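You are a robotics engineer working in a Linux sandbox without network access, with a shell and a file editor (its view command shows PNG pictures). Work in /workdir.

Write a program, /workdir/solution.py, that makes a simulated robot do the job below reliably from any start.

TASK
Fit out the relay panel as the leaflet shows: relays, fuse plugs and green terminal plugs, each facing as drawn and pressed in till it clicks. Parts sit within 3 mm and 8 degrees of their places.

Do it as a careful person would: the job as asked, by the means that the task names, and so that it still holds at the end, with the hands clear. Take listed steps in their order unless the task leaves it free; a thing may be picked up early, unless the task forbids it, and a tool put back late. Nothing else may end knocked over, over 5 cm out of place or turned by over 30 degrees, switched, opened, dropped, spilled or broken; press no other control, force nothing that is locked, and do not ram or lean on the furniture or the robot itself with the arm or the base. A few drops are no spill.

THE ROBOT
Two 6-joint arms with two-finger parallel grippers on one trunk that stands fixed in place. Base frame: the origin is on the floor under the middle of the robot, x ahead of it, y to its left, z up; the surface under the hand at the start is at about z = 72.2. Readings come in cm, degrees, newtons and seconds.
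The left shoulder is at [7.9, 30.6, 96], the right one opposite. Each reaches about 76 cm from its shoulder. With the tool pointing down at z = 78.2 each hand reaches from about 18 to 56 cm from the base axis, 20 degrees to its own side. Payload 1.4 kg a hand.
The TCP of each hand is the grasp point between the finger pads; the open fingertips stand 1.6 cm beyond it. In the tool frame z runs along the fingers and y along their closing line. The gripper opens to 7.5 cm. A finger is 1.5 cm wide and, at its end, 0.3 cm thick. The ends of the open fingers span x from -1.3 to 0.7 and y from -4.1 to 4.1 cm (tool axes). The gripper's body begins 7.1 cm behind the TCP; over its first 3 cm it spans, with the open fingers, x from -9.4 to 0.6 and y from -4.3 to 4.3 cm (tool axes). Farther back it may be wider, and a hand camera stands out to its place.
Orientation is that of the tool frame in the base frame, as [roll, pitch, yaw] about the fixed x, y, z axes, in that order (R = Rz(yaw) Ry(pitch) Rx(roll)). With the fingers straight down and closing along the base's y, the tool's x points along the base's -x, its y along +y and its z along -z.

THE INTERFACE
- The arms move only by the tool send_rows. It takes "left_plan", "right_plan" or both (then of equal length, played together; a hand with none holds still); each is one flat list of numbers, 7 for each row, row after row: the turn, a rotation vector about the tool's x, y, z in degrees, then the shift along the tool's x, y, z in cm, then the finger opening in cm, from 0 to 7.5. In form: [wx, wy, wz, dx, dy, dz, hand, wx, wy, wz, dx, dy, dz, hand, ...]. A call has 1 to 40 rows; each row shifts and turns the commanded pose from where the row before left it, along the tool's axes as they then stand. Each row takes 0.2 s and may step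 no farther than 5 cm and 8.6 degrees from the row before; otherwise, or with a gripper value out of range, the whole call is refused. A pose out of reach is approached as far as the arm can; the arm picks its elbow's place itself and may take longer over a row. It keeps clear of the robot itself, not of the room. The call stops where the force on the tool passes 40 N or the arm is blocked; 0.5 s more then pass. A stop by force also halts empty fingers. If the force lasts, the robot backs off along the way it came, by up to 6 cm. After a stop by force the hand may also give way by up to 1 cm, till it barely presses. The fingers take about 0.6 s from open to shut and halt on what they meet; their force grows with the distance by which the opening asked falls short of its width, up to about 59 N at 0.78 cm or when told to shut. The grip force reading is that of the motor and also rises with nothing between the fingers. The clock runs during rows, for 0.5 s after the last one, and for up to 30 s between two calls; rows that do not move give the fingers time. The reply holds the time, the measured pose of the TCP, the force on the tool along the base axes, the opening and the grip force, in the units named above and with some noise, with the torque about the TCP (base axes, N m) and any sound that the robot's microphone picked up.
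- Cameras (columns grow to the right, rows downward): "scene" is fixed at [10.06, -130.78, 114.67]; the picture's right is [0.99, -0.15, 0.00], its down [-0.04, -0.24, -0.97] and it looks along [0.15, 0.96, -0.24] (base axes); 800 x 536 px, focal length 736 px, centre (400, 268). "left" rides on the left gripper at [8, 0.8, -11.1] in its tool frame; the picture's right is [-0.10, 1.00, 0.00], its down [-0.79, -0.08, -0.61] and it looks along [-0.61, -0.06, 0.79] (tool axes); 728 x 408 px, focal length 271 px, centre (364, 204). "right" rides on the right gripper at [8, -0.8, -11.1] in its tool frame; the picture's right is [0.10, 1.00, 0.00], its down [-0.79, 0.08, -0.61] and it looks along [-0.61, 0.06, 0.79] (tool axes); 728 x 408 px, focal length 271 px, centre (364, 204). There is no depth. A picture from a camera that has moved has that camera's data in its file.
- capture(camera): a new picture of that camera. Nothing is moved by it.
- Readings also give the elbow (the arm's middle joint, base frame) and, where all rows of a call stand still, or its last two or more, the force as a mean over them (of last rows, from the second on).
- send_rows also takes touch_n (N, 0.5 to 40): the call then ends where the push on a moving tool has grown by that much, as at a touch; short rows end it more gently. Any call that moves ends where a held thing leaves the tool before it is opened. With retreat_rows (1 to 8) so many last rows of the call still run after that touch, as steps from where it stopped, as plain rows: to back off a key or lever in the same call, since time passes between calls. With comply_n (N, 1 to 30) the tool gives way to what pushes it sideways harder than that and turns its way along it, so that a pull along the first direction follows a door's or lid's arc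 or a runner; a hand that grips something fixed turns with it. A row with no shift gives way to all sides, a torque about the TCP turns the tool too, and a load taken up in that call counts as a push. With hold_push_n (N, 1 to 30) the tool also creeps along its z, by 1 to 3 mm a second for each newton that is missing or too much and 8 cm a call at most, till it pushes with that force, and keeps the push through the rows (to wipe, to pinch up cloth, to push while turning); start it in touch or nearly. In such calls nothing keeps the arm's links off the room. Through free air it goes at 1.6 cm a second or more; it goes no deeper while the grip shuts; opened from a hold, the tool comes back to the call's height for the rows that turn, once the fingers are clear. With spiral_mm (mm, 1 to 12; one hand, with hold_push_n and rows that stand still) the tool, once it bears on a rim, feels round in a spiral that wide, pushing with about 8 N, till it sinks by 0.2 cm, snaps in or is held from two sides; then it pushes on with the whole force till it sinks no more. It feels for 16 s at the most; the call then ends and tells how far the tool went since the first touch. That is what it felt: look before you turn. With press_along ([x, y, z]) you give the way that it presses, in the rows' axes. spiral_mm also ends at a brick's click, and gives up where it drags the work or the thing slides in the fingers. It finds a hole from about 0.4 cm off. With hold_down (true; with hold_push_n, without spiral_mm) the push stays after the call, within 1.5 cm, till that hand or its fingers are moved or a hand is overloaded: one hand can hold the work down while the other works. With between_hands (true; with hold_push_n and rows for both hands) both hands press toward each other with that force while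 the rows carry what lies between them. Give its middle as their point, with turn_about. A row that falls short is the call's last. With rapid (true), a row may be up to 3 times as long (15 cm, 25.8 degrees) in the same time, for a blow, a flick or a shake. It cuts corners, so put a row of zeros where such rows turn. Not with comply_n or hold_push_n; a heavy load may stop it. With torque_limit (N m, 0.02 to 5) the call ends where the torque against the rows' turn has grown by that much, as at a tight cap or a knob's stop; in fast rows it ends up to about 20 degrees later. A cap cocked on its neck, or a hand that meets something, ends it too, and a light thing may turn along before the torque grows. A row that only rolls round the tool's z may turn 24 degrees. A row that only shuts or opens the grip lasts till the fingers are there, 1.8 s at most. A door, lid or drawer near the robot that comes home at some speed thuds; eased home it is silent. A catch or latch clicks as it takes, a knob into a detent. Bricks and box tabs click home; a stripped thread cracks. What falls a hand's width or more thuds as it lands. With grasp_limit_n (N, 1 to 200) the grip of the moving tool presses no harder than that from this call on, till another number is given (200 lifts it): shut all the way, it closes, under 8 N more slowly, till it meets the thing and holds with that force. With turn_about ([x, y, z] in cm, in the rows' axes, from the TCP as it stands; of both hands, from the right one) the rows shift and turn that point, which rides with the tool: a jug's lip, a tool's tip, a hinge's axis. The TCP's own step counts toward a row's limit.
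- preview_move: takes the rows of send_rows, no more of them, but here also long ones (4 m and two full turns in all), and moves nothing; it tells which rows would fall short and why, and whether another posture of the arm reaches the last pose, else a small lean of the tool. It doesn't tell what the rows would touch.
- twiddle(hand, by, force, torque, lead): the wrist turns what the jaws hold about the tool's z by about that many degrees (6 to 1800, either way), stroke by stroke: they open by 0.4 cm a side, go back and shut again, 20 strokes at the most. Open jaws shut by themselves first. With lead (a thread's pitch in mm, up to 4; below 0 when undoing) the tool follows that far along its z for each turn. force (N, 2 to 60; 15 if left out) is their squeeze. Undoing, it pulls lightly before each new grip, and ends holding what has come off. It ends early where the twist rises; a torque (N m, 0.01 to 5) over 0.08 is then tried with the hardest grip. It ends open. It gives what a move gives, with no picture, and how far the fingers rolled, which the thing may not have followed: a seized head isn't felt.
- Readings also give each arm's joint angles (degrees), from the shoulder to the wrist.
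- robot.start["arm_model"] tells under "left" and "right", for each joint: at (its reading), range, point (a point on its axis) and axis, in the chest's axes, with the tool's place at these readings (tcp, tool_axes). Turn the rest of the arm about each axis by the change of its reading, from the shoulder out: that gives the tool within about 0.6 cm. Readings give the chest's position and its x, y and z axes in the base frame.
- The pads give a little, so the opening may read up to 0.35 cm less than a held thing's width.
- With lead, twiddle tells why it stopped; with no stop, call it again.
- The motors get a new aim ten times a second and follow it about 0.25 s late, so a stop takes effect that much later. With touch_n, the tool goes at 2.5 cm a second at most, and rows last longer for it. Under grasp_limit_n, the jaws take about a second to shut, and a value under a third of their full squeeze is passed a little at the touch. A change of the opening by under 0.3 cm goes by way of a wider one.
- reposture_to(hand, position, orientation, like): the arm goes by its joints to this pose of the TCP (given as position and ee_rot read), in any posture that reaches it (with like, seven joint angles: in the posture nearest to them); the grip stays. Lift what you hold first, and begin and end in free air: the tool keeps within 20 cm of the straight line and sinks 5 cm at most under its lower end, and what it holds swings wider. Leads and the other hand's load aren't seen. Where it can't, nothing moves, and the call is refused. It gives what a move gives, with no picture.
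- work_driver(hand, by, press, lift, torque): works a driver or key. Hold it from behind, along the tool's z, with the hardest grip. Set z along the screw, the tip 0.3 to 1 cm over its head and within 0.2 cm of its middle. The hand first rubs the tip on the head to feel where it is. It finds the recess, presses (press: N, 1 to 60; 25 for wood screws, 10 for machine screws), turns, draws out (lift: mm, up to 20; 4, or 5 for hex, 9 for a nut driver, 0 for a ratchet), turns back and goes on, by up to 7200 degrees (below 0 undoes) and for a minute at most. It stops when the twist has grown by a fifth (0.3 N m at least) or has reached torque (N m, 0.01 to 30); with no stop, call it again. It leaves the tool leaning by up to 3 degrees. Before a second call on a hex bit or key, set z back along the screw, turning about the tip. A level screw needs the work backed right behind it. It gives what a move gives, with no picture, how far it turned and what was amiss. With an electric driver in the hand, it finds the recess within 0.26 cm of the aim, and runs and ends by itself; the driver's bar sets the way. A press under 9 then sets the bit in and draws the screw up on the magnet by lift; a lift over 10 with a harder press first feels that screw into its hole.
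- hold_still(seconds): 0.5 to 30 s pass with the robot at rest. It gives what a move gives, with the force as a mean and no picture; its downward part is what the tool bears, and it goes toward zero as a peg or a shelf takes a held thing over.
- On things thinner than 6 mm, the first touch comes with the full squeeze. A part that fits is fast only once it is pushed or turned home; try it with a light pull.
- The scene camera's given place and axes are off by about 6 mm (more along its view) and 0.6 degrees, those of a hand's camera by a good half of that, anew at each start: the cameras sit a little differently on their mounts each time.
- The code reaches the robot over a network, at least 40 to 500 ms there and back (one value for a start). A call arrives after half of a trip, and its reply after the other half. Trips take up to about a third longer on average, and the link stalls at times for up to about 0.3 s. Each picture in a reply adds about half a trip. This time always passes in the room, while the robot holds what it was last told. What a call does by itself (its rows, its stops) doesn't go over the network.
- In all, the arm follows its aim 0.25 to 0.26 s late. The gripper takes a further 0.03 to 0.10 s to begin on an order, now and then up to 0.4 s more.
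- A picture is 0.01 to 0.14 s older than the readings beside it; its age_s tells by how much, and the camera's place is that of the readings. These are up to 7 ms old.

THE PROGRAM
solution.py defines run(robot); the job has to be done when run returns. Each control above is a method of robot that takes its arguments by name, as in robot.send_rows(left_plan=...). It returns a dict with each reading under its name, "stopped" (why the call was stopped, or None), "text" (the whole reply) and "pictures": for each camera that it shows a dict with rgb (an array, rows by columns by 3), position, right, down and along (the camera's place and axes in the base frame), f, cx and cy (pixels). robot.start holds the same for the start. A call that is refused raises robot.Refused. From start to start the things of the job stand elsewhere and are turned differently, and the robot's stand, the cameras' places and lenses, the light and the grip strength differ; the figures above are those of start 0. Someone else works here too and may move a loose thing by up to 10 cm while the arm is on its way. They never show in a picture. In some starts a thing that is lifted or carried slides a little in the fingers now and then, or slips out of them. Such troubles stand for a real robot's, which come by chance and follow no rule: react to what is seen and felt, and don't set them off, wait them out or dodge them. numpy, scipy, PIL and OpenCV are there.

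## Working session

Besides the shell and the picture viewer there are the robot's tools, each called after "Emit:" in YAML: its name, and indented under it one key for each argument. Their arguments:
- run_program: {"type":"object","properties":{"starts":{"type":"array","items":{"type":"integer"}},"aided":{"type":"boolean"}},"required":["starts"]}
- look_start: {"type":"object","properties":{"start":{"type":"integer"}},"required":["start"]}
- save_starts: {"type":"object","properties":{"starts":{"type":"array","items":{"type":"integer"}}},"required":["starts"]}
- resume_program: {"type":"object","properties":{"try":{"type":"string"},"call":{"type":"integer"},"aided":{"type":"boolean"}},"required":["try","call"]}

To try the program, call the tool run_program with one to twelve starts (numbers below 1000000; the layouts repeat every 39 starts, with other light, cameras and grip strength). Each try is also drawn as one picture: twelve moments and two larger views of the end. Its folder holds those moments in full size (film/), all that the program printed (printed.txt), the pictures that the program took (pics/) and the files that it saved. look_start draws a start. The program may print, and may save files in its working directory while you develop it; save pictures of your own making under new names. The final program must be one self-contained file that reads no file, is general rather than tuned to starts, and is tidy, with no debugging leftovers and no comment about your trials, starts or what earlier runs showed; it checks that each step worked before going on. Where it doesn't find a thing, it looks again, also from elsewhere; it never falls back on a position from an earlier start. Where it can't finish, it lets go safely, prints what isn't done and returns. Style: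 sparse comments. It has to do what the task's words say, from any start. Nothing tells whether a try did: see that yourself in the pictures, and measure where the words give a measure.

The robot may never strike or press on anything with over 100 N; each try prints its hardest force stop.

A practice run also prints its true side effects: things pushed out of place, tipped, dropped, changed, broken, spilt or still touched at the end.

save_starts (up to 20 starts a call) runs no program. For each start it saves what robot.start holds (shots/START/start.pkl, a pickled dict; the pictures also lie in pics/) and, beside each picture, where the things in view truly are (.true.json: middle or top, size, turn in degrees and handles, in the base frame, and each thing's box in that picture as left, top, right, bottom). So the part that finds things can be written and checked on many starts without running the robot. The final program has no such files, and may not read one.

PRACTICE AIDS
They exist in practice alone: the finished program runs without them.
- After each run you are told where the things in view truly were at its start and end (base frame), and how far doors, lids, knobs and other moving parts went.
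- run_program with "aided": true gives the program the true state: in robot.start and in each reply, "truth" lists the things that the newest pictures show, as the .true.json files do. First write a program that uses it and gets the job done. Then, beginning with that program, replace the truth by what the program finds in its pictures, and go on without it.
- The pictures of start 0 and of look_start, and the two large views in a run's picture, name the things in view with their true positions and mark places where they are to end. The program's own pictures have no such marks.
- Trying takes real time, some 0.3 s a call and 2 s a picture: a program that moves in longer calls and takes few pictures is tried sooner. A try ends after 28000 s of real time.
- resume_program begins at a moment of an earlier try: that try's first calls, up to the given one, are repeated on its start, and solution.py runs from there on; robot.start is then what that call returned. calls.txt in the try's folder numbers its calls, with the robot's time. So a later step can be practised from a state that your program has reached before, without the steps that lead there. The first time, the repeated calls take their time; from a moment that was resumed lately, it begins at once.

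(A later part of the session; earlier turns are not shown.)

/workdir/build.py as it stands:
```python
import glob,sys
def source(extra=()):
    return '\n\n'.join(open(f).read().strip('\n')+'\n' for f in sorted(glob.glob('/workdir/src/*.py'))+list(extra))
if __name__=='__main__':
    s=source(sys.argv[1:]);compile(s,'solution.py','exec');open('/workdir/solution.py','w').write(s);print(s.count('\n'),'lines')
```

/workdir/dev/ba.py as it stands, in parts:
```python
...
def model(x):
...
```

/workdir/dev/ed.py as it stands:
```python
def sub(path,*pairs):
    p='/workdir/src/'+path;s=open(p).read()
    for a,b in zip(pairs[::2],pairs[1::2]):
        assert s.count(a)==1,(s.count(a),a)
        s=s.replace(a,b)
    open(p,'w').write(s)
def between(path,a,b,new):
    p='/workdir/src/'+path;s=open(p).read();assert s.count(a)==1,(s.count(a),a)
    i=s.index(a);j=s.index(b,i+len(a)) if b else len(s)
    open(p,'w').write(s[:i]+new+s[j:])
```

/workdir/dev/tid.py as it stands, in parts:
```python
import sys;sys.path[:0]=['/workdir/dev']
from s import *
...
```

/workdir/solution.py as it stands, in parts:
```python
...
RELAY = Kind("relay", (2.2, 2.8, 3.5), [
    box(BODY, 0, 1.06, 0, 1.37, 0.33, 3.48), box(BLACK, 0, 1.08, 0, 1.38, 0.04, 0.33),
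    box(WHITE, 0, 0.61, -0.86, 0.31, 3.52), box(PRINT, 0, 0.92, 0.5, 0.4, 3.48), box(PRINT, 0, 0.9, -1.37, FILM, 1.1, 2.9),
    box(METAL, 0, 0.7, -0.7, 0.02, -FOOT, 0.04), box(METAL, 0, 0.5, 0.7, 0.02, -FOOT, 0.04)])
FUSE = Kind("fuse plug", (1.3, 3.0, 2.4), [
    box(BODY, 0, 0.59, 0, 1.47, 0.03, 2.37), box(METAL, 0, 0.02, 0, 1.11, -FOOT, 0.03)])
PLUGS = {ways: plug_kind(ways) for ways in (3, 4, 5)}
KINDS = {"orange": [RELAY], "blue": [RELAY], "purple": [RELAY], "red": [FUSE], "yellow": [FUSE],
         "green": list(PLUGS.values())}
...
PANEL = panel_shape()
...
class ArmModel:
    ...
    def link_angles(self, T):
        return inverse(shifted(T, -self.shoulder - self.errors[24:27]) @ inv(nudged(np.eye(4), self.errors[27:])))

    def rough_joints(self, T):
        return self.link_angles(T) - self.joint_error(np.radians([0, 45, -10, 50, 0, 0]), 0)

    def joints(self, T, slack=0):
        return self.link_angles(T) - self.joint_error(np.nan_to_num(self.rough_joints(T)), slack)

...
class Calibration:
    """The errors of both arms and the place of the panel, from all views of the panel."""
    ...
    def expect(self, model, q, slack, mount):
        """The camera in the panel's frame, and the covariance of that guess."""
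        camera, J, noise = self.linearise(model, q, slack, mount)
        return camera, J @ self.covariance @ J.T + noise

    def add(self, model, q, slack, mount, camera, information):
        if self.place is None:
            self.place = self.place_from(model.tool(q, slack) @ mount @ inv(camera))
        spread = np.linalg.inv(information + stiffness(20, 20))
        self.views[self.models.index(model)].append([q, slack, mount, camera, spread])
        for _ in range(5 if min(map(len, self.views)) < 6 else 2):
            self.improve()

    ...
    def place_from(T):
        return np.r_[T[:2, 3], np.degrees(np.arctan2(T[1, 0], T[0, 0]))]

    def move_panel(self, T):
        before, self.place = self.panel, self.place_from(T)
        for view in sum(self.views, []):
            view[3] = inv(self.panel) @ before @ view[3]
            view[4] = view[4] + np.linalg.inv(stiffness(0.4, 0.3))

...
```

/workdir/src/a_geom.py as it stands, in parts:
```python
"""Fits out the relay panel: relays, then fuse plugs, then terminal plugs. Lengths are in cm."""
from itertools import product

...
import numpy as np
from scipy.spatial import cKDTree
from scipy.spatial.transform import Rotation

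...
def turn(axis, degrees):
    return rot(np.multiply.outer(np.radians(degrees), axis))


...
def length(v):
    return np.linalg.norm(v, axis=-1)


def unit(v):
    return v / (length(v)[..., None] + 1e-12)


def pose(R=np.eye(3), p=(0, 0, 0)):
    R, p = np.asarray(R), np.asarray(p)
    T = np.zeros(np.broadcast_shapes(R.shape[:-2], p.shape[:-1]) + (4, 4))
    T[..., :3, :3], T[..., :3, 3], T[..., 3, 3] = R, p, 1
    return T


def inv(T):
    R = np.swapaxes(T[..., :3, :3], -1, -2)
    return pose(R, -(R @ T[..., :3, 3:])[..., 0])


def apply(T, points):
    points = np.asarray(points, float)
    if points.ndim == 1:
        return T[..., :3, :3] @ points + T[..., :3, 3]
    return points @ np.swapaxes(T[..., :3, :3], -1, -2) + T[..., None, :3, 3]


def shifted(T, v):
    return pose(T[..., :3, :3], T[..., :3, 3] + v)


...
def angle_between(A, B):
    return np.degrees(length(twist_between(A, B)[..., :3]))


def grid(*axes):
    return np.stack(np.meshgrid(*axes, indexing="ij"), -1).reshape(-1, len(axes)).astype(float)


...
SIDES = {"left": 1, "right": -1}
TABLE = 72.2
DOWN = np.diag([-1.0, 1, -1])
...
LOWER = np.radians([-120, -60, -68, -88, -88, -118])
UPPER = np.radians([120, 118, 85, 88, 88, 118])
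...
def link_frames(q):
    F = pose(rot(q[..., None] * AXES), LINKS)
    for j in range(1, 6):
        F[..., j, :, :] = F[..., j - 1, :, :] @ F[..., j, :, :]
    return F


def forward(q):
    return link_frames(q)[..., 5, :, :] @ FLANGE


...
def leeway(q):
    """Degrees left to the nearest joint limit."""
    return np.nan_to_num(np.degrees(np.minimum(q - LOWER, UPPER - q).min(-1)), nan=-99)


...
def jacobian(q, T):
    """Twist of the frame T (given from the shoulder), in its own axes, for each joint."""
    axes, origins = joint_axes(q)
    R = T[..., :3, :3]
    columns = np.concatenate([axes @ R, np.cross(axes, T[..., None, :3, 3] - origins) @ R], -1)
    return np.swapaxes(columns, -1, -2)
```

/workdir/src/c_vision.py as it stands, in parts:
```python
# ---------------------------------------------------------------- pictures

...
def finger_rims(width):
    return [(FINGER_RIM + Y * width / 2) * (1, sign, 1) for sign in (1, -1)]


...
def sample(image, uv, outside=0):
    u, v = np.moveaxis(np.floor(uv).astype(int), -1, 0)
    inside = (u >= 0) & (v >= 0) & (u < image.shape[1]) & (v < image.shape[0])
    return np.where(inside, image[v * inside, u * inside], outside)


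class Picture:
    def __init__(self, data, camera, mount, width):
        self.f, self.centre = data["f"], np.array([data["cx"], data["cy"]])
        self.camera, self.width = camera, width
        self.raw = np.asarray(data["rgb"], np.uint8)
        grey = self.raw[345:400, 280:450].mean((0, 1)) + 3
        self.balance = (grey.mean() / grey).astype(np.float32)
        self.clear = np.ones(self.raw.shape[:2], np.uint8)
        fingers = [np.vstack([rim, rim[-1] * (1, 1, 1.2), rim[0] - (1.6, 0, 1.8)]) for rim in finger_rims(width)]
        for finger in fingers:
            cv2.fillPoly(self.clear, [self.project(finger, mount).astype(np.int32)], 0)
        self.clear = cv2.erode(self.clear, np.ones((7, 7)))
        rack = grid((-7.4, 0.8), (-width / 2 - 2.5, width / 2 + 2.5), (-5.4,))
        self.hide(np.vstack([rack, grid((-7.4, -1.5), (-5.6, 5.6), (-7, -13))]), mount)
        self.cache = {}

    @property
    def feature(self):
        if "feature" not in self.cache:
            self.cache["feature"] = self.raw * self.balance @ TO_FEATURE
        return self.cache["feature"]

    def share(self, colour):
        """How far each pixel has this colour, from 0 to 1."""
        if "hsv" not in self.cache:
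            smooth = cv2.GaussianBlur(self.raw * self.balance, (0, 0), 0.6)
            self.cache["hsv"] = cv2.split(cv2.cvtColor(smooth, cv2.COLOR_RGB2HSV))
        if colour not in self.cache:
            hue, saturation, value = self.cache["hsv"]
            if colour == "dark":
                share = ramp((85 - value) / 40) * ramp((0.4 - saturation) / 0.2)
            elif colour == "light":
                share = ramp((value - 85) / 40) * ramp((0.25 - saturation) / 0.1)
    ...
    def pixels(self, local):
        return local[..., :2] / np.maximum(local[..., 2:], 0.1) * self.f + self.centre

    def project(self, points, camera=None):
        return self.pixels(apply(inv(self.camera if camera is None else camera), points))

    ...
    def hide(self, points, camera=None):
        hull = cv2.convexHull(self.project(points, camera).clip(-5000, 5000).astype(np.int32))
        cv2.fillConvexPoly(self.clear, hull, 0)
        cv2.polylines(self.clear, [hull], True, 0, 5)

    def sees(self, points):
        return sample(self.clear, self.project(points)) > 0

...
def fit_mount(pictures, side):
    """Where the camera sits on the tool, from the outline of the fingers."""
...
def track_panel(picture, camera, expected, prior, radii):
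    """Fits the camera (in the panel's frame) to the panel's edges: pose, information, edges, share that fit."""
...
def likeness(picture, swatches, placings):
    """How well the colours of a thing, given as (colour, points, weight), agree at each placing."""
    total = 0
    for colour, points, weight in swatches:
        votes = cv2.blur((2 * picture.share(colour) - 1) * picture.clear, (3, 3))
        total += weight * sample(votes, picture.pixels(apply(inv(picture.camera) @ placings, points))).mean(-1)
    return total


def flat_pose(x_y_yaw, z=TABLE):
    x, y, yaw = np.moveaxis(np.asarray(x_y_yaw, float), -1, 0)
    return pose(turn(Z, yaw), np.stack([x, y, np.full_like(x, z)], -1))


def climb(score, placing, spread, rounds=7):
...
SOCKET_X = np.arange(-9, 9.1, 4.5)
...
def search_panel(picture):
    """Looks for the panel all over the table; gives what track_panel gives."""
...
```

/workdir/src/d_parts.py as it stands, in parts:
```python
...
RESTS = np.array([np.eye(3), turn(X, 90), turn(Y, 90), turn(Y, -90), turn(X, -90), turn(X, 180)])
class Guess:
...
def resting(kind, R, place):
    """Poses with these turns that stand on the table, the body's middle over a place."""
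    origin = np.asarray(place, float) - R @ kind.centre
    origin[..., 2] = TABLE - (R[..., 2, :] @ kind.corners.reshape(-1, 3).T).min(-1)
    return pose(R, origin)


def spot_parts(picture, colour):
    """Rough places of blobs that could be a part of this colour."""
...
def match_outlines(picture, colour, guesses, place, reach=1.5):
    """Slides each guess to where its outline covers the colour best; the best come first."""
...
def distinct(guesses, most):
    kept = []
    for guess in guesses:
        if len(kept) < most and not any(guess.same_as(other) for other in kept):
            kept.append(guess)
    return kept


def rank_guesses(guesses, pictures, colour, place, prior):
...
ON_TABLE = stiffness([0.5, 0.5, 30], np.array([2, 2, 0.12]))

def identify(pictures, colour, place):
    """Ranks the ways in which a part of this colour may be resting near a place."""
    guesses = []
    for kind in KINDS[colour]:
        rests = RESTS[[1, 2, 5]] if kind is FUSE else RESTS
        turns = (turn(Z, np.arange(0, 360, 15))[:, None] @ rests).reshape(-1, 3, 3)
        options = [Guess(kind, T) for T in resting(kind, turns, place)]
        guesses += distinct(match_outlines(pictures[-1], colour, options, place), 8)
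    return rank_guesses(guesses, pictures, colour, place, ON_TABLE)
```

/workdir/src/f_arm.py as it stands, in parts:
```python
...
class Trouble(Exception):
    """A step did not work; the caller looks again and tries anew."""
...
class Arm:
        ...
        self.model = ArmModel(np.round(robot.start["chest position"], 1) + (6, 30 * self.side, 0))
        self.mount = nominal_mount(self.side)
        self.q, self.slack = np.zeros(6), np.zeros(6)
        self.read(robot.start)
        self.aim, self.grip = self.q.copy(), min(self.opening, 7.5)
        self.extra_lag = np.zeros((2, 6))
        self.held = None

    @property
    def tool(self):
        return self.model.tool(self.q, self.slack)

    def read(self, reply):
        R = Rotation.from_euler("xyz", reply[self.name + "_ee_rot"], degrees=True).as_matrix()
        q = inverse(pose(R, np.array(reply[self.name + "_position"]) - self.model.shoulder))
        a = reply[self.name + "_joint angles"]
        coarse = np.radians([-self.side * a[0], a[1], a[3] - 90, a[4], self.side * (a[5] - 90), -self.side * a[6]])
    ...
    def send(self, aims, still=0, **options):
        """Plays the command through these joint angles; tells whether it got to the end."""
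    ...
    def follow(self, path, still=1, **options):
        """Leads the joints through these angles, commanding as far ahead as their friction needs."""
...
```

```bash
cd /workdir
cat >> src/f_arm.py <<'E'

    def repose(self, q):
        """An absolute move, after which the command is known exactly."""
        T = shifted(forward(q), self.model.shoulder)
        angles = Rotation.from_matrix(T[:3, :3]).as_euler("xyz", degrees=True)
        try:
            self.read(self.robot.reposture_to(hand=self.name, position=T[:3, 3].tolist(), orientation=angles.tolist()))
            self.aim = q if np.abs(q - self.q).max() < 0.1 else self.q.copy()
            self.send([self.aim])
        except self.robot.Refused:
            self.follow([q])

    def go(self, T, step=1.0):
        path, before = self.line(T, step), self.q
        if not self.follow(path):
            raise Trouble("the arm was stopped")
        last_step = path[-1] - (path[-2] if len(path) > 1 else before)
        direction = np.sign(last_step)
        surprise = self.aim - self.q - self.lag(self.q, direction)
        steady = (direction * (self.q - before) > 0.004) & (np.abs(last_step) < 0.05)
        for row, sign in zip(self.extra_lag, (1, -1)):
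            row += 0.35 * surprise.clip(-0.006, 0.006) * (steady & (direction == sign))

    def settle(self, T, point=(0, 0, 0), tolerance=(0.08, 0.08, 0.12), axes=np.eye(3), tries=6):
        """Edges the tool toward a pose till a point on it is within tolerance along the given axes."""
        for _ in range(tries):
            miss = (apply(T, point) - apply(self.tool, point)) @ axes
            if length(miss / tolerance) < 1 and angle_between(T, self.tool) < 0.8:
                return True
            error = self.line(T, 99)[-1] - self.q
            lever = length(jacobian(self.q, forward(self.q) @ pose(p=point))[3:].T)
            effect = np.abs(error) * np.maximum(lever, 6)
            lag, wanted = self.aim - self.q, self.lag(self.q, np.sign(error))
            lag = np.where(lag / wanted > 0.75, lag, wanted)
            if not self.send([np.where(effect > max(0.025, 0.2 * effect.max()), self.q + error + lag, self.aim)], 1):
                raise Trouble("the arm was stopped")
        return False
E
cat > src/g_space.py <<'E'
# ---------------------------------------------------------------- keeping clear

class Obstacles:
    """Boxes, each given as (pose, [low corner, high corner])."""

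    def __init__(self, items):
        self.poses = np.array([T @ pose(p=np.mean(bounds, 0)) for T, bounds in items])
        self.halves = np.array([np.ptp(bounds, axis=0) / 2 for _, bounds in items])

    def distances(self, points, which=slice(None)):
        excess = np.abs(apply(inv(self.poses[which]), points)) - self.halves[which, None]
        return length(np.maximum(excess, 0)) + np.minimum(excess.max(-1), 0)

    def gap(self, balls, enough=4.0):
        middle = balls[:, :3].mean(0)
        reach = (length(balls[:, :3] - middle) + balls[:, 3]).max() + enough
        near = self.distances(middle[None])[:, 0] < reach
        return (self.distances(balls[:, :3], near) - balls[:, 3]).min(initial=enough)


def balls_at(points, radius):
    return np.c_[points, np.broadcast_to(radius, len(points))]


def moved(T, balls):
    return np.c_[apply(T, balls[:, :3]), balls[:, 3]]


def finger_points():
    points = []
    for z in (1.6, 1.1, 0.6, 0, -0.7, -1.5, -2.4, -3.4, -4.4):
        back, thickness = -0.55 - 0.92 * (1.6 - z), np.interp(-z, (-1.6, 1.3, 5.1), (0.25, 0.75, 2.3))
        points.append(grid(np.linspace(back, 0.65, int((0.65 - back) / (0.75 - 0.12 * z)) + 2), (0, thickness), (z,)))
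    points = np.vstack(points)
    return balls_at(points, 0.05 * (1.6 - points[:, 2]))


FINGER = finger_points()
WRIST = np.vstack([
    balls_at(grid((-7, -4.4, -1.8), (-3.6, -1.2, 1.2, 3.6), (-8.5,)), 2), balls_at(grid((-4.4,), (0,), (-12, -15)), 3.8),
    balls_at(np.linspace((0, 0, -14), (7, 0, -13), 5), 1.2)])
LINK_BALLS = [(4, (0, 0, 3.5)), (4, (0, 0, 0)), (3, (3, 0, 2)), (3, (0, 0, 0)), (2, (18, 0, 6)), (2, (12, 0, 6)),
              (2, (6, 0, 5)), (2, (0, 0, 0))]


def hand_balls(arm, width):
    finger = FINGER + (0, width / 2, 0, 0)
    rack = balls_at(grid(np.linspace(-8.6, -0.1, 6), np.linspace(-1, 1, 6) * (width / 2 + 1.6), (-6.1,)), 1.2)
    camera = balls_at(apply(arm.mount, [(0, 0, -1.0)]), 2.1)
    return np.vstack([finger, finger * (1, -1, 1, 1), rack, WRIST, camera])


def link_balls(arm, T):
    F = link_frames(np.nan_to_num(arm.model.link_angles(T)))
    return balls_at([apply(F[k], point) + arm.model.shoulder for k, point in LINK_BALLS], 4.3)


def gap_between(a, b):
    return (length(a[:, None, :3] - b[:, :3]) - a[:, None, 3] - b[:, 3]).min()


def clearance(arm, T, width, obstacles, held=None):
    hand = moved(T, hand_balls(arm, width))
    groups = [hand[:2 * len(FINGER)], hand[2 * len(FINGER):], link_balls(arm, T)]
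    if held is not None:
        groups.append(moved(T @ held.T, balls_at(grid(*np.linspace(*held.kind.bounds, 3).T), 0)))
    return min(map(obstacles.gap, groups))


def arm_boxes(arm):
    boxes = [(arm.tool, [(-9.6, -6.2, -11), (1, 6.2, 4 if arm.held else 1.6)]), (arm.tool, [(-8, -3.5, -18), (10.5, 3.5, -9.5)])]
    return boxes + [(pose(p=ball[:3]), [(-3.8,) * 3, (3.8,) * 3]) for ball in link_balls(arm, arm.tool)]


def find_way(arm, goal, obstacles, margin=1.8):
    """Joint angles to pass on the way to a tool pose, or None."""
    ends = [arm.tool, goal]
    needs = [min(clearance(arm, T, arm.grip, obstacles, arm.held), margin) - 0.15 for T in ends]
    first, last = arm.q, arm.model.joints(goal)

    def free(a, b):
        poses = arm.model.tool(np.linspace(a, b, int((np.abs(b - a) * (55, 55, 45, 30, 25, 14)).max() / 1.6) + 2))
        for T in poses[np.argsort(np.arange(len(poses)) % 5, kind="stable")]:
            need = min(margin, *[n + 0.25 * max(length(T[:3, 3] - E[:3, 3]) - 2, 0) for n, E in zip(needs, ends)])
            if clearance(arm, T, arm.grip, obstacles, arm.held) < need:
                return False
        return True

    def raised(T, height):
        for share in (0, 0.3, 0.7, -0.3):
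            q = arm.model.joints(shifted(T, height * (Z + share * unit((arm.model.shoulder - T[:3, 3]) * (1, 1, 0)))))
            if leeway(q) > 1:
                return [q]
        return []

    if leeway(last) < 0:
        return None
    random = np.random.default_rng(0)
    for attempt in range(50):
        height = (0, 2.5, 5, 9, 14)[attempt % 5]
        stops = [first, *raised(ends[0], height), *raised(ends[1], height), last] if height else [first, last]
        if attempt >= 5:
            detour = (first + last) / 2 + random.normal((0, -0.3, 0.1, 0, 0, 0), 0.1 + 0.008 * attempt)
            stops.insert(len(stops) // 2, detour.clip(LOWER + 0.1, UPPER - 0.1))
        if all(free(a, b) for a, b in zip(stops, stops[1:])):
            return stops[1:]
    return None
E
cat > src/h_world.py <<'E'
# ---------------------------------------------------------------- the bench and what is on it

class Seat:
    def __init__(self, name, colour, kind, place):
        self.name, self.colour, self.kind, self.T = name, colour, kind, pose(p=place)
        self.filled = self.done = False


def leaflet_steps():
    relays = [Seat(f"K{k + 1}", colour, RELAY, (x, 4, 3.37))
              for k, (x, colour) in enumerate(zip(SOCKET_X, ("orange", "blue", "blue", "orange", "purple")))]
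    fuses = [Seat("F1", "red", FUSE, (-9.2, -4.2, 3.05)), Seat("F2", "yellow", FUSE, (-5.4, -4.2, 3.05))]
    plugs = [Seat(f"X{k + 1}", "green", PLUGS[ways], (x, -4.5, 2.99))
             for k, (x, ways) in enumerate(((-0.6, 3), (3.7, 5), (8.3, 4)))]
    return [relays, fuses, plugs]


class Loose:
    """A loose part: its colour, where it was seen, and how it lies once it has been examined."""

    def __init__(self, colour, place):
        self.colour, self.place = colour, place
        self.weight, self.votes, self.tries, self.guess = 0.0, 0, 0, None

    @property
    def box(self):
        if self.guess:
            return self.guess.T, self.guess.kind.bounds
        half = np.array([2, 2, 2.4 if KINDS[self.colour][0] is RELAY else 1.6])
        return pose(p=self.place), [-half, half]


SHEET = pose(turn(X, 63.2))
SHEET_SWATCHES = [
    ("light", apply(SHEET, grid(np.linspace(-20, 20, 11), (0.8,), (0,))), 1),
    ("light", apply(SHEET, grid((-20.2, 20.2), (4, 8, 12, 17, 22), (0,))), 1),
    ("mat", apply(SHEET, grid(np.linspace(-18, 18, 5), (3, 10, 20), (0,))), -1),
    ("mat", grid(np.linspace(-20, 20, 11), (-1.2,), (0,)), 1.5),
    ("mat", apply(SHEET, grid((-22.5, 22.5), (0, 3, 6), (0,))), 0.7)]
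CHART_ORIGIN, CHART_STEP = np.array([14.0, -62.0]), 0.4
CHART = grid(np.arange(170), np.arange(310)).reshape(170, 310, 2) * CHART_STEP + CHART_ORIGIN


def chart(pictures, colour, height):
    """The table from above: how much of this colour the pictures show at a height."""
    points = np.dstack([CHART, np.full(CHART.shape[:2], TABLE + height)])
    total, weights = 0, 1e-9
    for picture in pictures:
        uv, rays = picture.project(points), points - picture.camera[:3, 3]
        weight = sample(picture.clear * (1.05 - picture.share("dark")), uv) * (rays[..., 2] / length(rays) ** 2) ** 4
        total, weights = total + weight * sample(picture.share(colour), uv), weights + weight
    return total / weights


class Bench:
    def __init__(self, robot):
        self.robot = robot
        self.arms = [Arm(robot, name) for name in SIDES]
        self.calibration = Calibration([arm.model for arm in self.arms])
        self.steps = leaflet_steps()
        self.seats = sum(self.steps, [])
        self.loose, self.strips, self.sheet, self.bare = [], [], None, None
        self.random = np.random.default_rng(1)

    def other(self, arm):
        return self.arms[arm is self.arms[0]]

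    def obstacles(self, arm=None, without=None):
        """All that is in the way, with the other arm if an arm is named."""
        items = [(pose(p=TABLE * Z), [(-200, -200, -20), (200, 200, 0)]),
                 (pose(p=self.arms[0].model.shoulder * (1, 0, 1)), [(-30, -45, -11), (8.5, 45, -6.5)])]
        items += self.strips + [part.box for part in self.loose if part is not without]
        if self.sheet is not None:
            items.append((self.sheet @ SHEET, [(-21.5, -0.3, -25), (21.5, 30.2, 0.4)]))
        if self.calibration.place is not None:
            panel = self.calibration.panel
            items += [(panel, [b[0] * (1, 1, 0), b[1]]) for b in PANEL.boxes if b[1, 2] - b[0, 2] > 0.05]
            items += [(panel @ seat.T, seat.kind.bounds) for seat in self.seats if seat.filled and seat is not without]
        return Obstacles(items + (arm_boxes(self.other(arm)) if arm else []))

    def travel(self, arm, goal, obstacles=None):
        way = find_way(arm, goal, obstacles or self.obstacles(arm))
        if way is None:
            raise Trouble("no free way")
        before = way[-2] if len(way) > 1 else arm.q
        ease = min(0.5, 0.03 / (np.abs(way[-1] - before).max() + 1e-9))
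        if not arm.follow([*way[:-1], way[-1] + ease * (before - way[-1]), way[-1]]):
            raise Trouble("the arm was stopped")

    def park(self, arm):
        goal = pose(turn(Z, 15 * arm.side) @ DOWN, (27, 41 * arm.side, TABLE + 25))
        if length(goal[:3, 3] - arm.tool[:3, 3]) > 6:
            self.travel(arm, goal)
            arm.repose(arm.q)

    def snap(self, arm):
        data = self.robot.capture(camera=arm.name)["pictures"][arm.name]
        picture = Picture(data, arm.tool @ arm.mount, arm.mount, arm.opening)
        picture.arm, picture.q, picture.slack, picture.panel = arm, arm.q, arm.slack, None
        return picture

    def without_parts(self, picture):
        """The picture with held and fitted parts masked."""
        picture = picture.copy()
        for arm in self.arms:
            if arm.held:
                picture.hide(apply(arm.tool @ arm.held.T, grid(*arm.held.kind.bounds.T)))
        for seat in self.seats:
            if seat.filled:
                picture.hide(apply(self.calibration.panel @ seat.T, seat.kind.corners[0] * 1.1))
        return picture

    def measure_panel(self, picture, search=False):
        """Finds the panel in a picture and learns from it; picture.panel is then the panel as that arm has it."""
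        arm, calibration = picture.arm, self.calibration
        state = arm.model, picture.q, picture.slack, arm.mount
        picture.camera = arm.model.tool(picture.q, picture.slack) @ arm.mount
        view, known = self.without_parts(picture), len(calibration.views[self.arms.index(arm)])
        found = False
        if known:
            expected, spread = calibration.expect(*state)
            for radii in ((7, 5, 3, 2, 2), (16, 12, 9, 6, 4, 3, 2, 2)):
                camera, information, count, share = track_panel(view, expected, expected, np.linalg.inv(spread) / 4, radii)
                found = count >= 90 and share > 0.58
                if found or count < 90:
                    break
        if search and not found:
            camera, information, count, share = search_panel(view)
            found = count >= 220 and share > 0.64
            if found and known > 4:
                calibration.move_panel(picture.camera @ inv(camera))
        if found:
            calibration.add(*state, camera, information)
            picture.camera = arm.model.tool(picture.q, picture.slack) @ arm.mount
            picture.panel = picture.camera @ inv(camera)
        return found

    def look(self, arm, search=False):
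        picture = self.snap(arm)
        self.measure_panel(picture, search)
        return picture

    def viewpoint(self, arm, target, distance, preference, margin=2.0, lean=12):
        """A free tool pose that shows the target, cheapest by preference(joint angles, lines of sight)."""
        yaw, pitch, roll = self.random.uniform((-180, -45, -lean), (180, 25, lean), (900, 3)).T
        R = turn(Z, yaw) @ DOWN @ turn(X, roll) @ turn(Y, pitch)
        sight = arm.mount[:3, :3] @ unit(np.array([0, -0.36, 1]))
        obstacles = self.obstacles(arm)
        for extra in (0, 3, 7, 12):
            poses = pose(R, target - R @ (arm.mount[:3, 3] + sight * (distance + extra)))
            q = arm.model.rough_joints(poses)
            usable = np.flatnonzero((leeway(q) > 8) & (R[:, 2] @ sight < -0.4))
            for k in usable[np.argsort(preference(q[usable], R[usable] @ sight))][:60]:
                line = np.linspace(apply(poses[k], arm.mount[:3, 3]), target, 12)[:8]
                if clearance(arm, poses[k], arm.grip, obstacles, arm.held) > margin and obstacles.gap(balls_at(line, 1.5)) > 0:
                    return poses[k]
        raise Trouble("nowhere to look from")

    def overview(self, arm):
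        pictures = []
        for x, y, z, yaw, pitch in ((25, 36, 25, -10, 0), (26, 10, 25, -20, 0), (40, 16, 26, 10, -12),
                                    (44, 40, 25, 25, -12), (46, 32, 23, -80, -12), (27, 41, 25, 15, 0)):
            T = pose(turn(Z, yaw * arm.side) @ DOWN @ turn(Y, pitch), (x, y * arm.side, TABLE + z))
            if arm.follow([arm.model.joints(T).clip(LOWER + 0.05, UPPER - 0.05)], still=2):
                pictures.append(self.snap(arm))
        return pictures

    def calibrate(self, arm, pictures):
        """Views the panel in postures that differ as much as they can."""
        views = self.calibration.views[self.arms.index(arm)]

        def novelty(q, sight):
            seen = np.array([view[0] for view in views] or [arm.q])
            return 2 * np.maximum(sight[:, 2] + 0.75, 0) - length((q[:, None] - seen) * (1, 1, 1, 1, 1.5, 0.6)).min(1)

        for distance in (32, 30, 28, 26, 24, 24, 30, 27):
            if len(views) < 7:
                margin = 2.5 if len(views) > 2 else 7
                self.travel(arm, self.viewpoint(arm, apply(self.calibration.panel, 2 * Z), distance, novelty, margin, 25))
                pictures.append(self.look(arm, search=True))
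        if len(views) < 3:
            raise Trouble("the panel is not seen well enough")
        for picture in pictures:
            if picture.arm is arm and picture.panel is None:
                self.measure_panel(picture)

    def survey(self):
        """Looks over the whole table from both hands."""
        first = self.bare is None
        pictures = []
        for arm in self.arms:
            own = self.overview(arm)
            pictures += own
            if first:
                arm.mount = fit_mount(own, arm.side)
            for picture in own:
                picture.mask_hand(arm.mount)
            if first or not any([self.measure_panel(picture) for picture in own]):
                any(self.measure_panel(picture, search=True) for picture in own[1:] + own[:1])
        if self.calibration.place is None:
            raise Trouble("the panel is not found")
        if first:
            self.find_sheet(pictures)
            for arm in self.arms:
                self.calibrate(arm, pictures)
                self.park(arm)
        self.find_sheet(pictures)
        self.find_strips(pictures)
        self.bare = chart(pictures, "mat", 0) > 0.5
        self.loose = []
        for picture in sorted(pictures, key=lambda picture: picture.camera[2, 2]):
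            self.note_parts(picture)

    def find_sheet(self, pictures):
        for picture in pictures:
            picture.camera = picture.arm.model.tool(picture.q, picture.slack) @ picture.arm.mount

        def score(placings):
            return sum(likeness(picture, SHEET_SWATCHES, placings) for picture in pictures)

        placings = flat_pose(grid(np.arange(40, 95, 1.5), np.arange(-30, 31, 4), np.arange(-120, -59, 6)))
        self.sheet, _ = climb(score, placings[score(placings).argmax()], (0, 0, 0.05, 2, 1, 0))

    def find_strips(self, pictures):
        mask = cv2.morphologyEx((chart(pictures, "pink", 1.4) > 0.4).astype(np.uint8), cv2.MORPH_CLOSE, np.ones((3, 3)))
        self.strips = []
        for outline in cv2.findContours(mask, cv2.RETR_EXTERNAL, cv2.CHAIN_APPROX_NONE)[0]:
            if cv2.contourArea(outline) * CHART_STEP ** 2 > 20:
                (x, y), (a, b), yaw = cv2.minAreaRect(CHART[outline[:, 0, 1], outline[:, 0, 0]].astype(np.float32))
                self.strips.append((flat_pose((x, y, yaw)), [(-a / 2, -b / 2, 0), (a / 2, b / 2, 1.4)]))

    def on_bench(self, place):
        if not (16 < place[0] < 80 and abs(place[1]) < 62):
            return False
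        x, y, _ = apply(inv(self.sheet), place)
        u, v, _ = apply(inv(self.calibration.panel), place)
        return (abs(x) > 21 or y < 0) and (abs(u) > 12 or abs(v) > 8)

    def note_parts(self, picture, known=None):
        """Brings the list of loose parts up to date with a picture."""
        picture = self.without_parts(picture)
        if known:
            picture.hide(apply(known.guess.T, known.guess.kind.corners.reshape(-1, 3)))
        for colour in KINDS:
            parts = [part for part in self.loose if part.colour == colour and part is not known]
            for place in filter(self.on_bench, spot_parts(picture, colour)):
                part = min(parts, key=lambda part: length((part.place - place)[:2]), default=None)
                if part is None or length((part.place - place)[:2]) > 3:
                    part = Loose(colour, place)
                    self.loose.append(part)
                else:
                    parts.remove(part)
                ray = place - picture.camera[:3, 3]
                whole = picture.sees(place + grid((-2, 2), (-2, 2), (0,))).all()
                weight = (ray[2] / length(ray) ** 2) ** 4 * (1 if whole else 0.02)
                part.weight, part.votes = part.weight + weight, min(part.votes + 1, 4)
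                if part.guess is None:
                    part.place = part.place + (place - part.place) * weight / part.weight
            for part in parts:
                spots = part.place + grid((-0.6, 0.6), (-0.6, 0.6), (0,))
                if picture.sees(spots).all() and sample(picture.share("mat"), picture.project(spots)).min() > 0.6:
                    part.votes -= 4 if length(part.place - picture.camera[:3, 3]) < 30 else 2
        self.loose = [part for part in self.loose if part.votes > 0]

    def free_spots(self, without=None):
        """Places on the bare mat with room around them, and how much room."""
        bare = self.bare.copy()
        for place in self.cleared:
            bare |= length(CHART - place[:2]) < 3.5
        room = cv2.distanceTransform(np.pad(bare, 1).astype(np.uint8), cv2.DIST_L2, 3)[1:-1:7, 1:-1:7].ravel() * CHART_STEP
        spots = balls_at(CHART[::7, ::7].reshape(-1, 2), TABLE + 0.5)
        room = np.minimum(room, self.obstacles(without=without).distances(spots)[1:].min(0))
        keep = (room > 3.5) & (spots[:, 0] > 22) & (spots[:, 0] < 58) & (np.abs(spots[:, 1]) < 45)
        return spots[keep], room[keep]
E
cat > /tmp/e.py <<'E'
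import sys;sys.path[:0]=['/workdir/dev']
from ed import *
sub('h_world.py','        self.random =','        self.cleared = []\n        self.random =')
sub('a_geom.py','from itertools import product','from copy import copy\nfrom itertools import product','from scipy.spatial import cKDTree\n','')
between('c_vision.py','        self.clear = np.ones(','    @property','''        self.cache = {}
        self.mask_hand(mount)

    def mask_hand(self, mount, fingers=True):
        self.clear = np.ones(self.raw.shape[:2], np.uint8)
        for rim in finger_rims(self.width) if fingers else ():
            finger = np.vstack([rim, rim[-1] * (1, 1, 1.2), rim[0] - (1.6, 0, 1.8)])
            cv2.fillPoly(self.clear, [self.project(finger, mount).astype(np.int32)], 0)
        self.clear = cv2.erode(self.clear, np.ones((7, 7)))
        rack = grid((-7.4, 0.8), (-self.width / 2 - 2.5, self.width / 2 + 2.5), (-5.4,))
        self.hide(np.vstack([rack, grid((-7.4, -1.5), (-5.6, 5.6), (-7, -13))]), mount)

    def copy(self):
        twin = copy(self)
        twin.clear = self.clear.copy()
        return twin

''')
sub('c_vision.py','''        hull = cv2.convexHull(self.project(points, camera).clip(-5000, 5000).astype(np.int32))
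        cv2.fillConvexPoly(self.clear, hull, 0)
        cv2.polylines(self.clear, [hull], True, 0, 5)
''','''        local = apply(inv(self.camera if camera is None else camera), points)
        if local[:, 2].min() > 1:
            hull = cv2.convexHull(self.pixels(local).astype(np.int32))
            cv2.fillConvexPoly(self.clear, hull, 0)
            cv2.polylines(self.clear, [hull], True, 0, 5)
''','''        votes = cv2.blur((2 * picture.share(colour) - 1) * picture.clear, (3, 3))
        total += weight * sample(votes, picture.pixels(apply(inv(picture.camera) @ placings, points))).mean(-1)
''','''        uv = picture.pixels(apply(inv(picture.camera) @ placings, points))
        total += weight * ((2 * sample(picture.share(colour), uv) - 1) * sample(picture.clear, uv)).mean(-1)
''')
between('d_parts.py','def identify',None,'''def identify(pictures, colour, place):
    """Ranks the ways in which a part of this colour may be resting near a place."""
    guesses = []
    for kind in KINDS[colour]:
        for rest in RESTS[[1, 2, 5]] if kind is FUSE else RESTS:
            options = [Guess(kind, T) for T in resting(kind, turn(Z, np.arange(0, 360, 15)) @ rest, place)]
            guesses += distinct(match_outlines(pictures[-1], colour, options, place), 4 if colour != "green" else 3)
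    return rank_guesses(guesses, pictures, colour, place, ON_TABLE)
''')
E
python3 /tmp/e.py
cat > dev/hook.py <<'E'
import pickle as _pk, time as _tm
np.set_printoptions(precision=2,suppress=True,linewidth=170)
LOG=[];_snap=Bench.snap;_T0=_tm.process_time()
def _s(self,arm):
    p=_snap(self,arm);p.n=len(LOG);LOG.append(p);p.held=[(a.name,a.held.kind.name,a.held.T.copy(),a.tool) for a in self.arms if a.held]
    for o in LOG[-45:-40]:o.cache.clear()
    return p
Bench.snap=_s
def say(*a): print(f'[{len(LOG)} {_tm.process_time()-_T0:.0f}]',*a)
def save(b,**k):
    _pk.dump(dict(pics=[dict(h=p.arm.name,q=p.q,slack=p.slack,panel=p.panel,camera=p.camera,mount=p.arm.mount,width=p.width,held=p.held,**getattr(p,'extra',{})) for p in LOG],
      views=b.calibration.views,place=b.calibration.place,errors=[a.model.errors for a in b.arms],bare=b.bare,sheet=b.sheet,strips=b.strips,**k),open('log.pkl','wb'))
E
cat > dev/t2.py <<'E'
def run(robot):
    b=Bench(robot)
    for a in b.arms:a.repose(a.model.joints(pose(turn(Z, 15 * a.side) @ DOWN, (27, 41 * a.side, TABLE + 25))))
    try:
        b.survey();say(b.calibration.place,[len(v) for v in b.calibration.views],Calibration.place_from(b.sheet@pose(p=(0,9.65,0))))
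        for T,bd in b.strips:say(Calibration.place_from(T),np.array(bd[1])*2)
        for p in b.loose:say(p.colour,p.place,p.votes)
        a=b.arms[0];rng=np.random.default_rng(0);E=[];_send=a.send
        for i in range(8):
            T=pose(turn(Z,rng.uniform(-90,30))@DOWN@turn(Y,-10),(rng.uniform(30,42),rng.uniform(5,30),84))
            b.travel(a,shifted(T,2*Z));a.go(T);pt=np.array([0,0,2.]);e=[apply(a.tool,pt)-apply(T,pt)]
            def snd(*x,**k):
                r=_send(*x,**k);e.append(apply(a.tool,pt)-apply(T,pt));return r
            a.send=snd;a.settle(T,pt,(.05,.05,.15),tries=8);a.send=_send
            U=shifted(a.tool,-.5*Z);a.go(U,.25);print(' '.join(f'{length(x[:2])*10:.1f}/{x[2]*10:.0f}' for x in e),'down',(apply(a.tool,pt)-apply(U,pt))*10)
    finally:save(b)
E
python3 build.py dev/hook.py dev/t2.py
```

```text
1328 lines
```

Emit:
run_program:
  starts: [9,33]

```text
start 9: the program crashed; ended at 38 s after 28 calls; force stops 0; side effects: none; picture: runs/009_start9/film.png
truly, at the start (base frame, cm): relay panel middle [49.5, 2.0, 74.2], turned -90.0 degrees; orange relay middle [62.2, 17.7, 74.4], turned -80.0 degrees; blue relay middle [41.8, 44.7, 75.1], turned -85.0 degrees; blue relay middle [32.9, 20.9, 74.4], turned 8.0 degrees; orange relay middle [37.8, 17.2, 74.4], turned 153.0 degrees; purple relay middle [56.9, 25.1, 74.4], turned 78.0 degrees; red fuse plug middle [49.7, -37.6, 72.8], turned -4.0 degrees; yellow fuse plug middle [33.8, 11.2, 72.8], turned -16.0 degrees; three way terminal plug middle [36.5, -16.8, 73.0], turned 162.0 degrees; five way terminal plug middle [35.6, -0.2, 73.0], turned 88.0 degrees; four way terminal plug middle [36.6, -14.3, 73.0], turned 82.0 degrees; plug strip middle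 [42.5, -24.5, 72.9], turned -90.0 degrees; relay strip middle [42.7, 34.3, 72.9], turned -85.0 degrees; fuse strip middle [53.5, -21.5, 72.9], turned -90.0 degrees; leaflet middle [74.3, -7.8, 85.5], turned -103.0 degrees
truly, at the end (base frame, cm): relay panel middle [49.5, 2.0, 74.2], turned -90.0 degrees; orange relay middle [62.2, 17.7, 74.4], turned -80.0 degrees; blue relay middle [41.8, 44.7, 75.1], turned -85.0 degrees; blue relay middle [32.9, 20.9, 74.4], turned 8.0 degrees; orange relay middle [37.8, 17.2, 74.4], turned 153.0 degrees; purple relay middle [56.9, 25.1, 74.4], turned 78.0 degrees; red fuse plug middle [49.7, -37.6, 72.8], turned -4.0 degrees; yellow fuse plug middle [33.8, 11.2, 72.8], turned -16.0 degrees; three way terminal plug middle [36.5, -16.8, 73.0], turned 162.0 degrees; five way terminal plug middle [35.6, -0.2, 73.0], turned 88.0 degrees; four way terminal plug middle [36.6, -14.3, 73.0], turned 82.0 degrees; relay strip middle [42.7, 34.3, 72.9], turned -85.0 degrees; plug strip middle [42.5, -24.5, 72.9], turned -90.0 degrees; fuse strip middle [53.5, -21.5, 72.9], turned -90.0 degrees
Traceback (most recent call last):
  File "solution.py", line 1317, in run
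    b.survey();say(b.calibration.place,[len(v) for v in b.calibration.views],Calibration.place_from(b.sheet@pose(p=(0,9.65,0))))
    ~~~~~~~~^^
  File "solution.py", line 1227, in survey
    self.calibrate(arm, pictures)
    ~~~~~~~~~~~~~~^^^^^^^^^^^^^^^
  File "solution.py", line 1201, in calibrate
    self.travel(arm, self.viewpoint(arm, apply(self.calibration.panel, 2 * Z), distance, novelty, margin, 25))
                     ~~~~~~~~~~~~~~^^^^^^^^^^^^^^^^^^^^^^^^^^^^^^^^^^^^^^^^^^^^^^^^^^^^^^^^^^^^^^^^^^^^^^^^^^
  File "solution.py", line 1179, in viewpoint
    raise Trouble("nowhere to look from")
<run_path>.Trouble: nowhere to look from

start 33: the program crashed; ended at 46 s after 28 calls; force stops 0; side effects: none; picture: runs/009_start33/film.png
truly, at the start (base frame, cm): relay panel middle [49.9, -3.3, 74.2], turned -87.0 degrees; orange relay middle [31.7, 11.5, 74.4], turned -97.0 degrees; blue relay middle [45.4, 40.1, 75.1], turned -91.0 degrees; blue relay middle [36.8, 0.7, 74.4], turned -14.0 degrees; orange relay middle [54.7, 15.7, 74.4], turned -53.0 degrees; purple relay middle [61.6, 20.3, 74.4], turned -52.0 degrees; red fuse plug middle [61.1, -20.4, 72.8], turned 165.0 degrees; yellow fuse plug middle [29.8, -35.4, 72.8], turned -79.0 degrees; three way terminal plug middle [33.2, -5.8, 73.0], turned 117.0 degrees; five way terminal plug middle [45.6, -19.5, 73.5], turned -72.0 degrees; four way terminal plug middle [55.9, -20.0, 73.0], turned 4.0 degrees; plug strip middle [42.5, -29.5, 72.9], turned -90.0 degrees; fuse strip middle [53.5, -26.5, 72.9], turned -90.0 degrees; relay strip middle [45.3, 29.7, 72.9], turned -91.0 degrees; leaflet middle [74.9, -11.3, 85.5], turned -91.0 degrees
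truly, at the end (base frame, cm): relay panel middle [49.9, -3.3, 74.2], turned -87.0 degrees; orange relay middle [31.7, 11.5, 74.4], turned -97.0 degrees; blue relay middle [45.4, 40.1, 75.1], turned -91.0 degrees; blue relay middle [36.8, 0.7, 74.4], turned -14.0 degrees; orange relay middle [54.7, 15.7, 74.4], turned -53.0 degrees; purple relay middle [61.6, 20.3, 74.4], turned -52.0 degrees; red fuse plug middle [61.1, -20.4, 72.8], turned 165.0 degrees; yellow fuse plug middle [29.8, -35.4, 72.8], turned -79.0 degrees; three way terminal plug middle [33.2, -5.8, 73.0], turned 117.0 degrees; five way terminal plug middle [45.6, -19.5, 73.5], turned -72.0 degrees; four way terminal plug middle [55.9, -20.0, 73.0], turned 4.0 degrees; plug strip middle [42.5, -29.5, 72.9], turned -90.0 degrees; relay strip middle [45.3, 29.7, 72.9], turned -91.0 degrees; fuse strip middle [53.5, -26.5, 72.9], turned -90.0 degrees
Traceback (most recent call last):
  File "solution.py", line 1317, in run
    b.survey();say(b.calibration.place,[len(v) for v in b.calibration.views],Calibration.place_from(b.sheet@pose(p=(0,9.65,0))))
    ~~~~~~~~^^
  File "solution.py", line 1227, in survey
    self.calibrate(arm, pictures)
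    ~~~~~~~~~~~~~~^^^^^^^^^^^^^^^
  File "solution.py", line 1201, in calibrate
    self.travel(arm, self.viewpoint(arm, apply(self.calibration.panel, 2 * Z), distance, novelty, margin, 25))
                     ~~~~~~~~~~~~~~^^^^^^^^^^^^^^^^^^^^^^^^^^^^^^^^^^^^^^^^^^^^^^^^^^^^^^^^^^^^^^^^^^^^^^^^^^
  File "solution.py", line 1179, in viewpoint
    raise Trouble("nowhere to look from")
<run_path>.Trouble: nowhere to look from
```

```bash
cd /workdir && sed -i 's/2.5 if len(views) > 2 else 7/2.5 if len(views) > 2 else 3.9/' src/h_world.py && python3 build.py dev/hook.py dev/t2.py; cat runs/009_start9/calls.txt | cut -c1-80 | head -30; ls -l --time-style=full-iso runs/009*/pics/*left.png | awk '{print $7,$9}'
```

```text
1328 lines
1 1.1 s reposture_to
2 1.9 s send_rows
3 3.2 s reposture_to
4 4.0 s send_rows
5 5.8 s send_rows
6 5.9 s capture
7 8.4 s send_rows
8 8.5 s capture
9 10.6 s send_rows
10 10.7 s capture
11 13.0 s send_rows
12 13.1 s capture
13 16.8 s send_rows
14 16.9 s capture
15 20.3 s send_rows
16 20.4 s capture
17 23.1 s send_rows
18 23.2 s capture
19 25.7 s send_rows
20 25.8 s capture
21 27.8 s send_rows
22 27.9 s capture
23 30.2 s send_rows
24 30.3 s capture
25 34.0 s send_rows
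26 34.1 s capture
27 37.6 s send_rows
28 37.7 s capture
00:00:00.000000000 runs/009_start33/pics/000_left.png
00:00:00.000000000 runs/009_start33/pics/007_left.png
00:00:00.000000000 runs/009_start33/pics/009_left.png
00:00:00.000000000 runs/009_start33/pics/012_left.png
00:00:00.000000000 runs/009_start33/pics/014_left.png
00:00:00.000000000 runs/009_start33/pics/017_left.png
00:00:00.000000000 runs/009_start33/pics/019_left.png
00:00:00.000000000 runs/009_start9/pics/000_left.png
00:00:00.000000000 runs/009_start9/pics/007_left.png
00:00:00.000000000 runs/009_start9/pics/009_left.png
00:00:00.000000000 runs/009_start9/pics/011_left.png
00:00:00.000000000 runs/009_start9/pics/014_left.png
00:00:00.000000000 runs/009_start9/pics/016_left.png
00:00:00.000000000 runs/009_start9/pics/019_left.png
```

Emit:
run_program:
  starts: [33]

```text
start 33: the program ran to its end; ended at 196 s after 112 calls; force stops 0; side effects: none; picture: runs/010_start33/film.png
truly, at the start (base frame, cm): relay panel middle [49.9, -3.3, 74.2], turned -87.0 degrees; orange relay middle [31.7, 11.5, 74.4], turned -97.0 degrees; blue relay middle [45.4, 40.1, 75.1], turned -91.0 degrees; blue relay middle [36.8, 0.7, 74.4], turned -14.0 degrees; orange relay middle [54.7, 15.7, 74.4], turned -53.0 degrees; purple relay middle [61.6, 20.3, 74.4], turned -52.0 degrees; red fuse plug middle [61.1, -20.4, 72.8], turned 165.0 degrees; yellow fuse plug middle [29.8, -35.4, 72.8], turned -79.0 degrees; three way terminal plug middle [33.2, -5.8, 73.0], turned 117.0 degrees; five way terminal plug middle [45.6, -19.5, 73.5], turned -72.0 degrees; four way terminal plug middle [55.9, -20.0, 73.0], turned 4.0 degrees; plug strip middle [42.5, -29.5, 72.9], turned -90.0 degrees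; fuse strip middle [53.5, -26.5, 72.9], turned -90.0 degrees; relay strip middle [45.3, 29.7, 72.9], turned -91.0 degrees; leaflet middle [74.9, -11.3, 85.5], turned -91.0 degrees
truly, at the end (base frame, cm): relay panel middle [49.9, -3.3, 74.2], turned -87.0 degrees; orange relay middle [31.7, 11.5, 74.4], turned -97.0 degrees; blue relay middle [45.4, 40.1, 75.1], turned -91.0 degrees; blue relay middle [36.8, 0.7, 74.4], turned -14.0 degrees; orange relay middle [54.7, 15.7, 74.4], turned -53.0 degrees; purple relay middle [61.6, 20.3, 74.4], turned -52.0 degrees; red fuse plug middle [61.1, -20.4, 72.8], turned 165.0 degrees; yellow fuse plug middle [29.8, -35.4, 72.8], turned -79.0 degrees; three way terminal plug middle [33.2, -5.8, 73.0], turned 117.0 degrees; five way terminal plug middle [45.6, -19.5, 73.5], turned -72.0 degrees; four way terminal plug middle [55.9, -20.0, 73.0], turned 4.0 degrees; relay strip middle [45.3, 29.7, 72.9], turned -91.0 degrees; plug strip middle [42.5, -29.5, 72.9], turned -90.0 degrees; banana plug middle [74.9, 27.4, 72.6], turned -175.0 degrees; fuse strip middle [53.5, -26.5, 72.9], turned -90.0 degrees; banana plug middle [76.2, 23.1, 72.6], turned -165.0 degrees
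[24 11] [ 49.46  -2.2  -85.63] [11, 11] [ 74.48  -9.87 -89.05]
[24 11] [ 53.  -25.6  90. ] [11.2  5.2  2.8]
[24 11] [43.6 30.2  0. ] [ 5.6 26.8  2.8]
[24 11] [ 42.  -28.4  90. ] [17.6  5.6  2.8]
[24 11] orange [53.23 16.83 74.8 ] 4
[24 11] blue [36.22  1.36 74.8 ] 4
[24 11] blue [43.56 41.19 74.8 ] 4
[24 11] purple [59.97 21.67 74.8 ] 4
[24 11] yellow [ 29.53 -35.59  73.  ] 4
[24 11] green [ 45.35 -18.65  73.  ] 4
[24 11] orange [30.88 12.07 74.8 ] 4
[24 11] red [ 60.01 -18.8   73.  ] 4
[24 11] green [ 55.57 -18.96  73.  ] 4
[24 11] green [32.82 -4.98 73.  ] 4
1.6/-2 0.5/-2 1.3/-2 0.7/0 0.8/-0 0.9/-1 2.6/-1 0.6/0 1.0/-1 down [-1.11  1.32 -1.54]
0.9/-0 0.2/-0 down [ 0.32 -0.15 -0.31]
2.4/-1 1.8/-1 0.6/-1 0.7/1 1.1/-3 1.0/-2 2.0/-1 2.0/2 1.7/0 down [ 0.67 -0.59  0.18]
1.6/-3 2.2/-3 1.6/1 0.9/-1 0.3/-1 down [ 0.02 -0.46 -0.29]
0.3/1 down [ 0.54 -0.11  0.24]
2.0/-1 1.0/-1 0.1/-0 down [ 0.78 -0.19  0.62]
1.2/-0 1.4/-2 1.5/-1 0.7/1 0.1/0 down [ 0.45 -0.95  0.94]
1.2/-1 0.6/-1 1.4/-1 0.3/0 down [ 1.14 -0.39  0.55]
```

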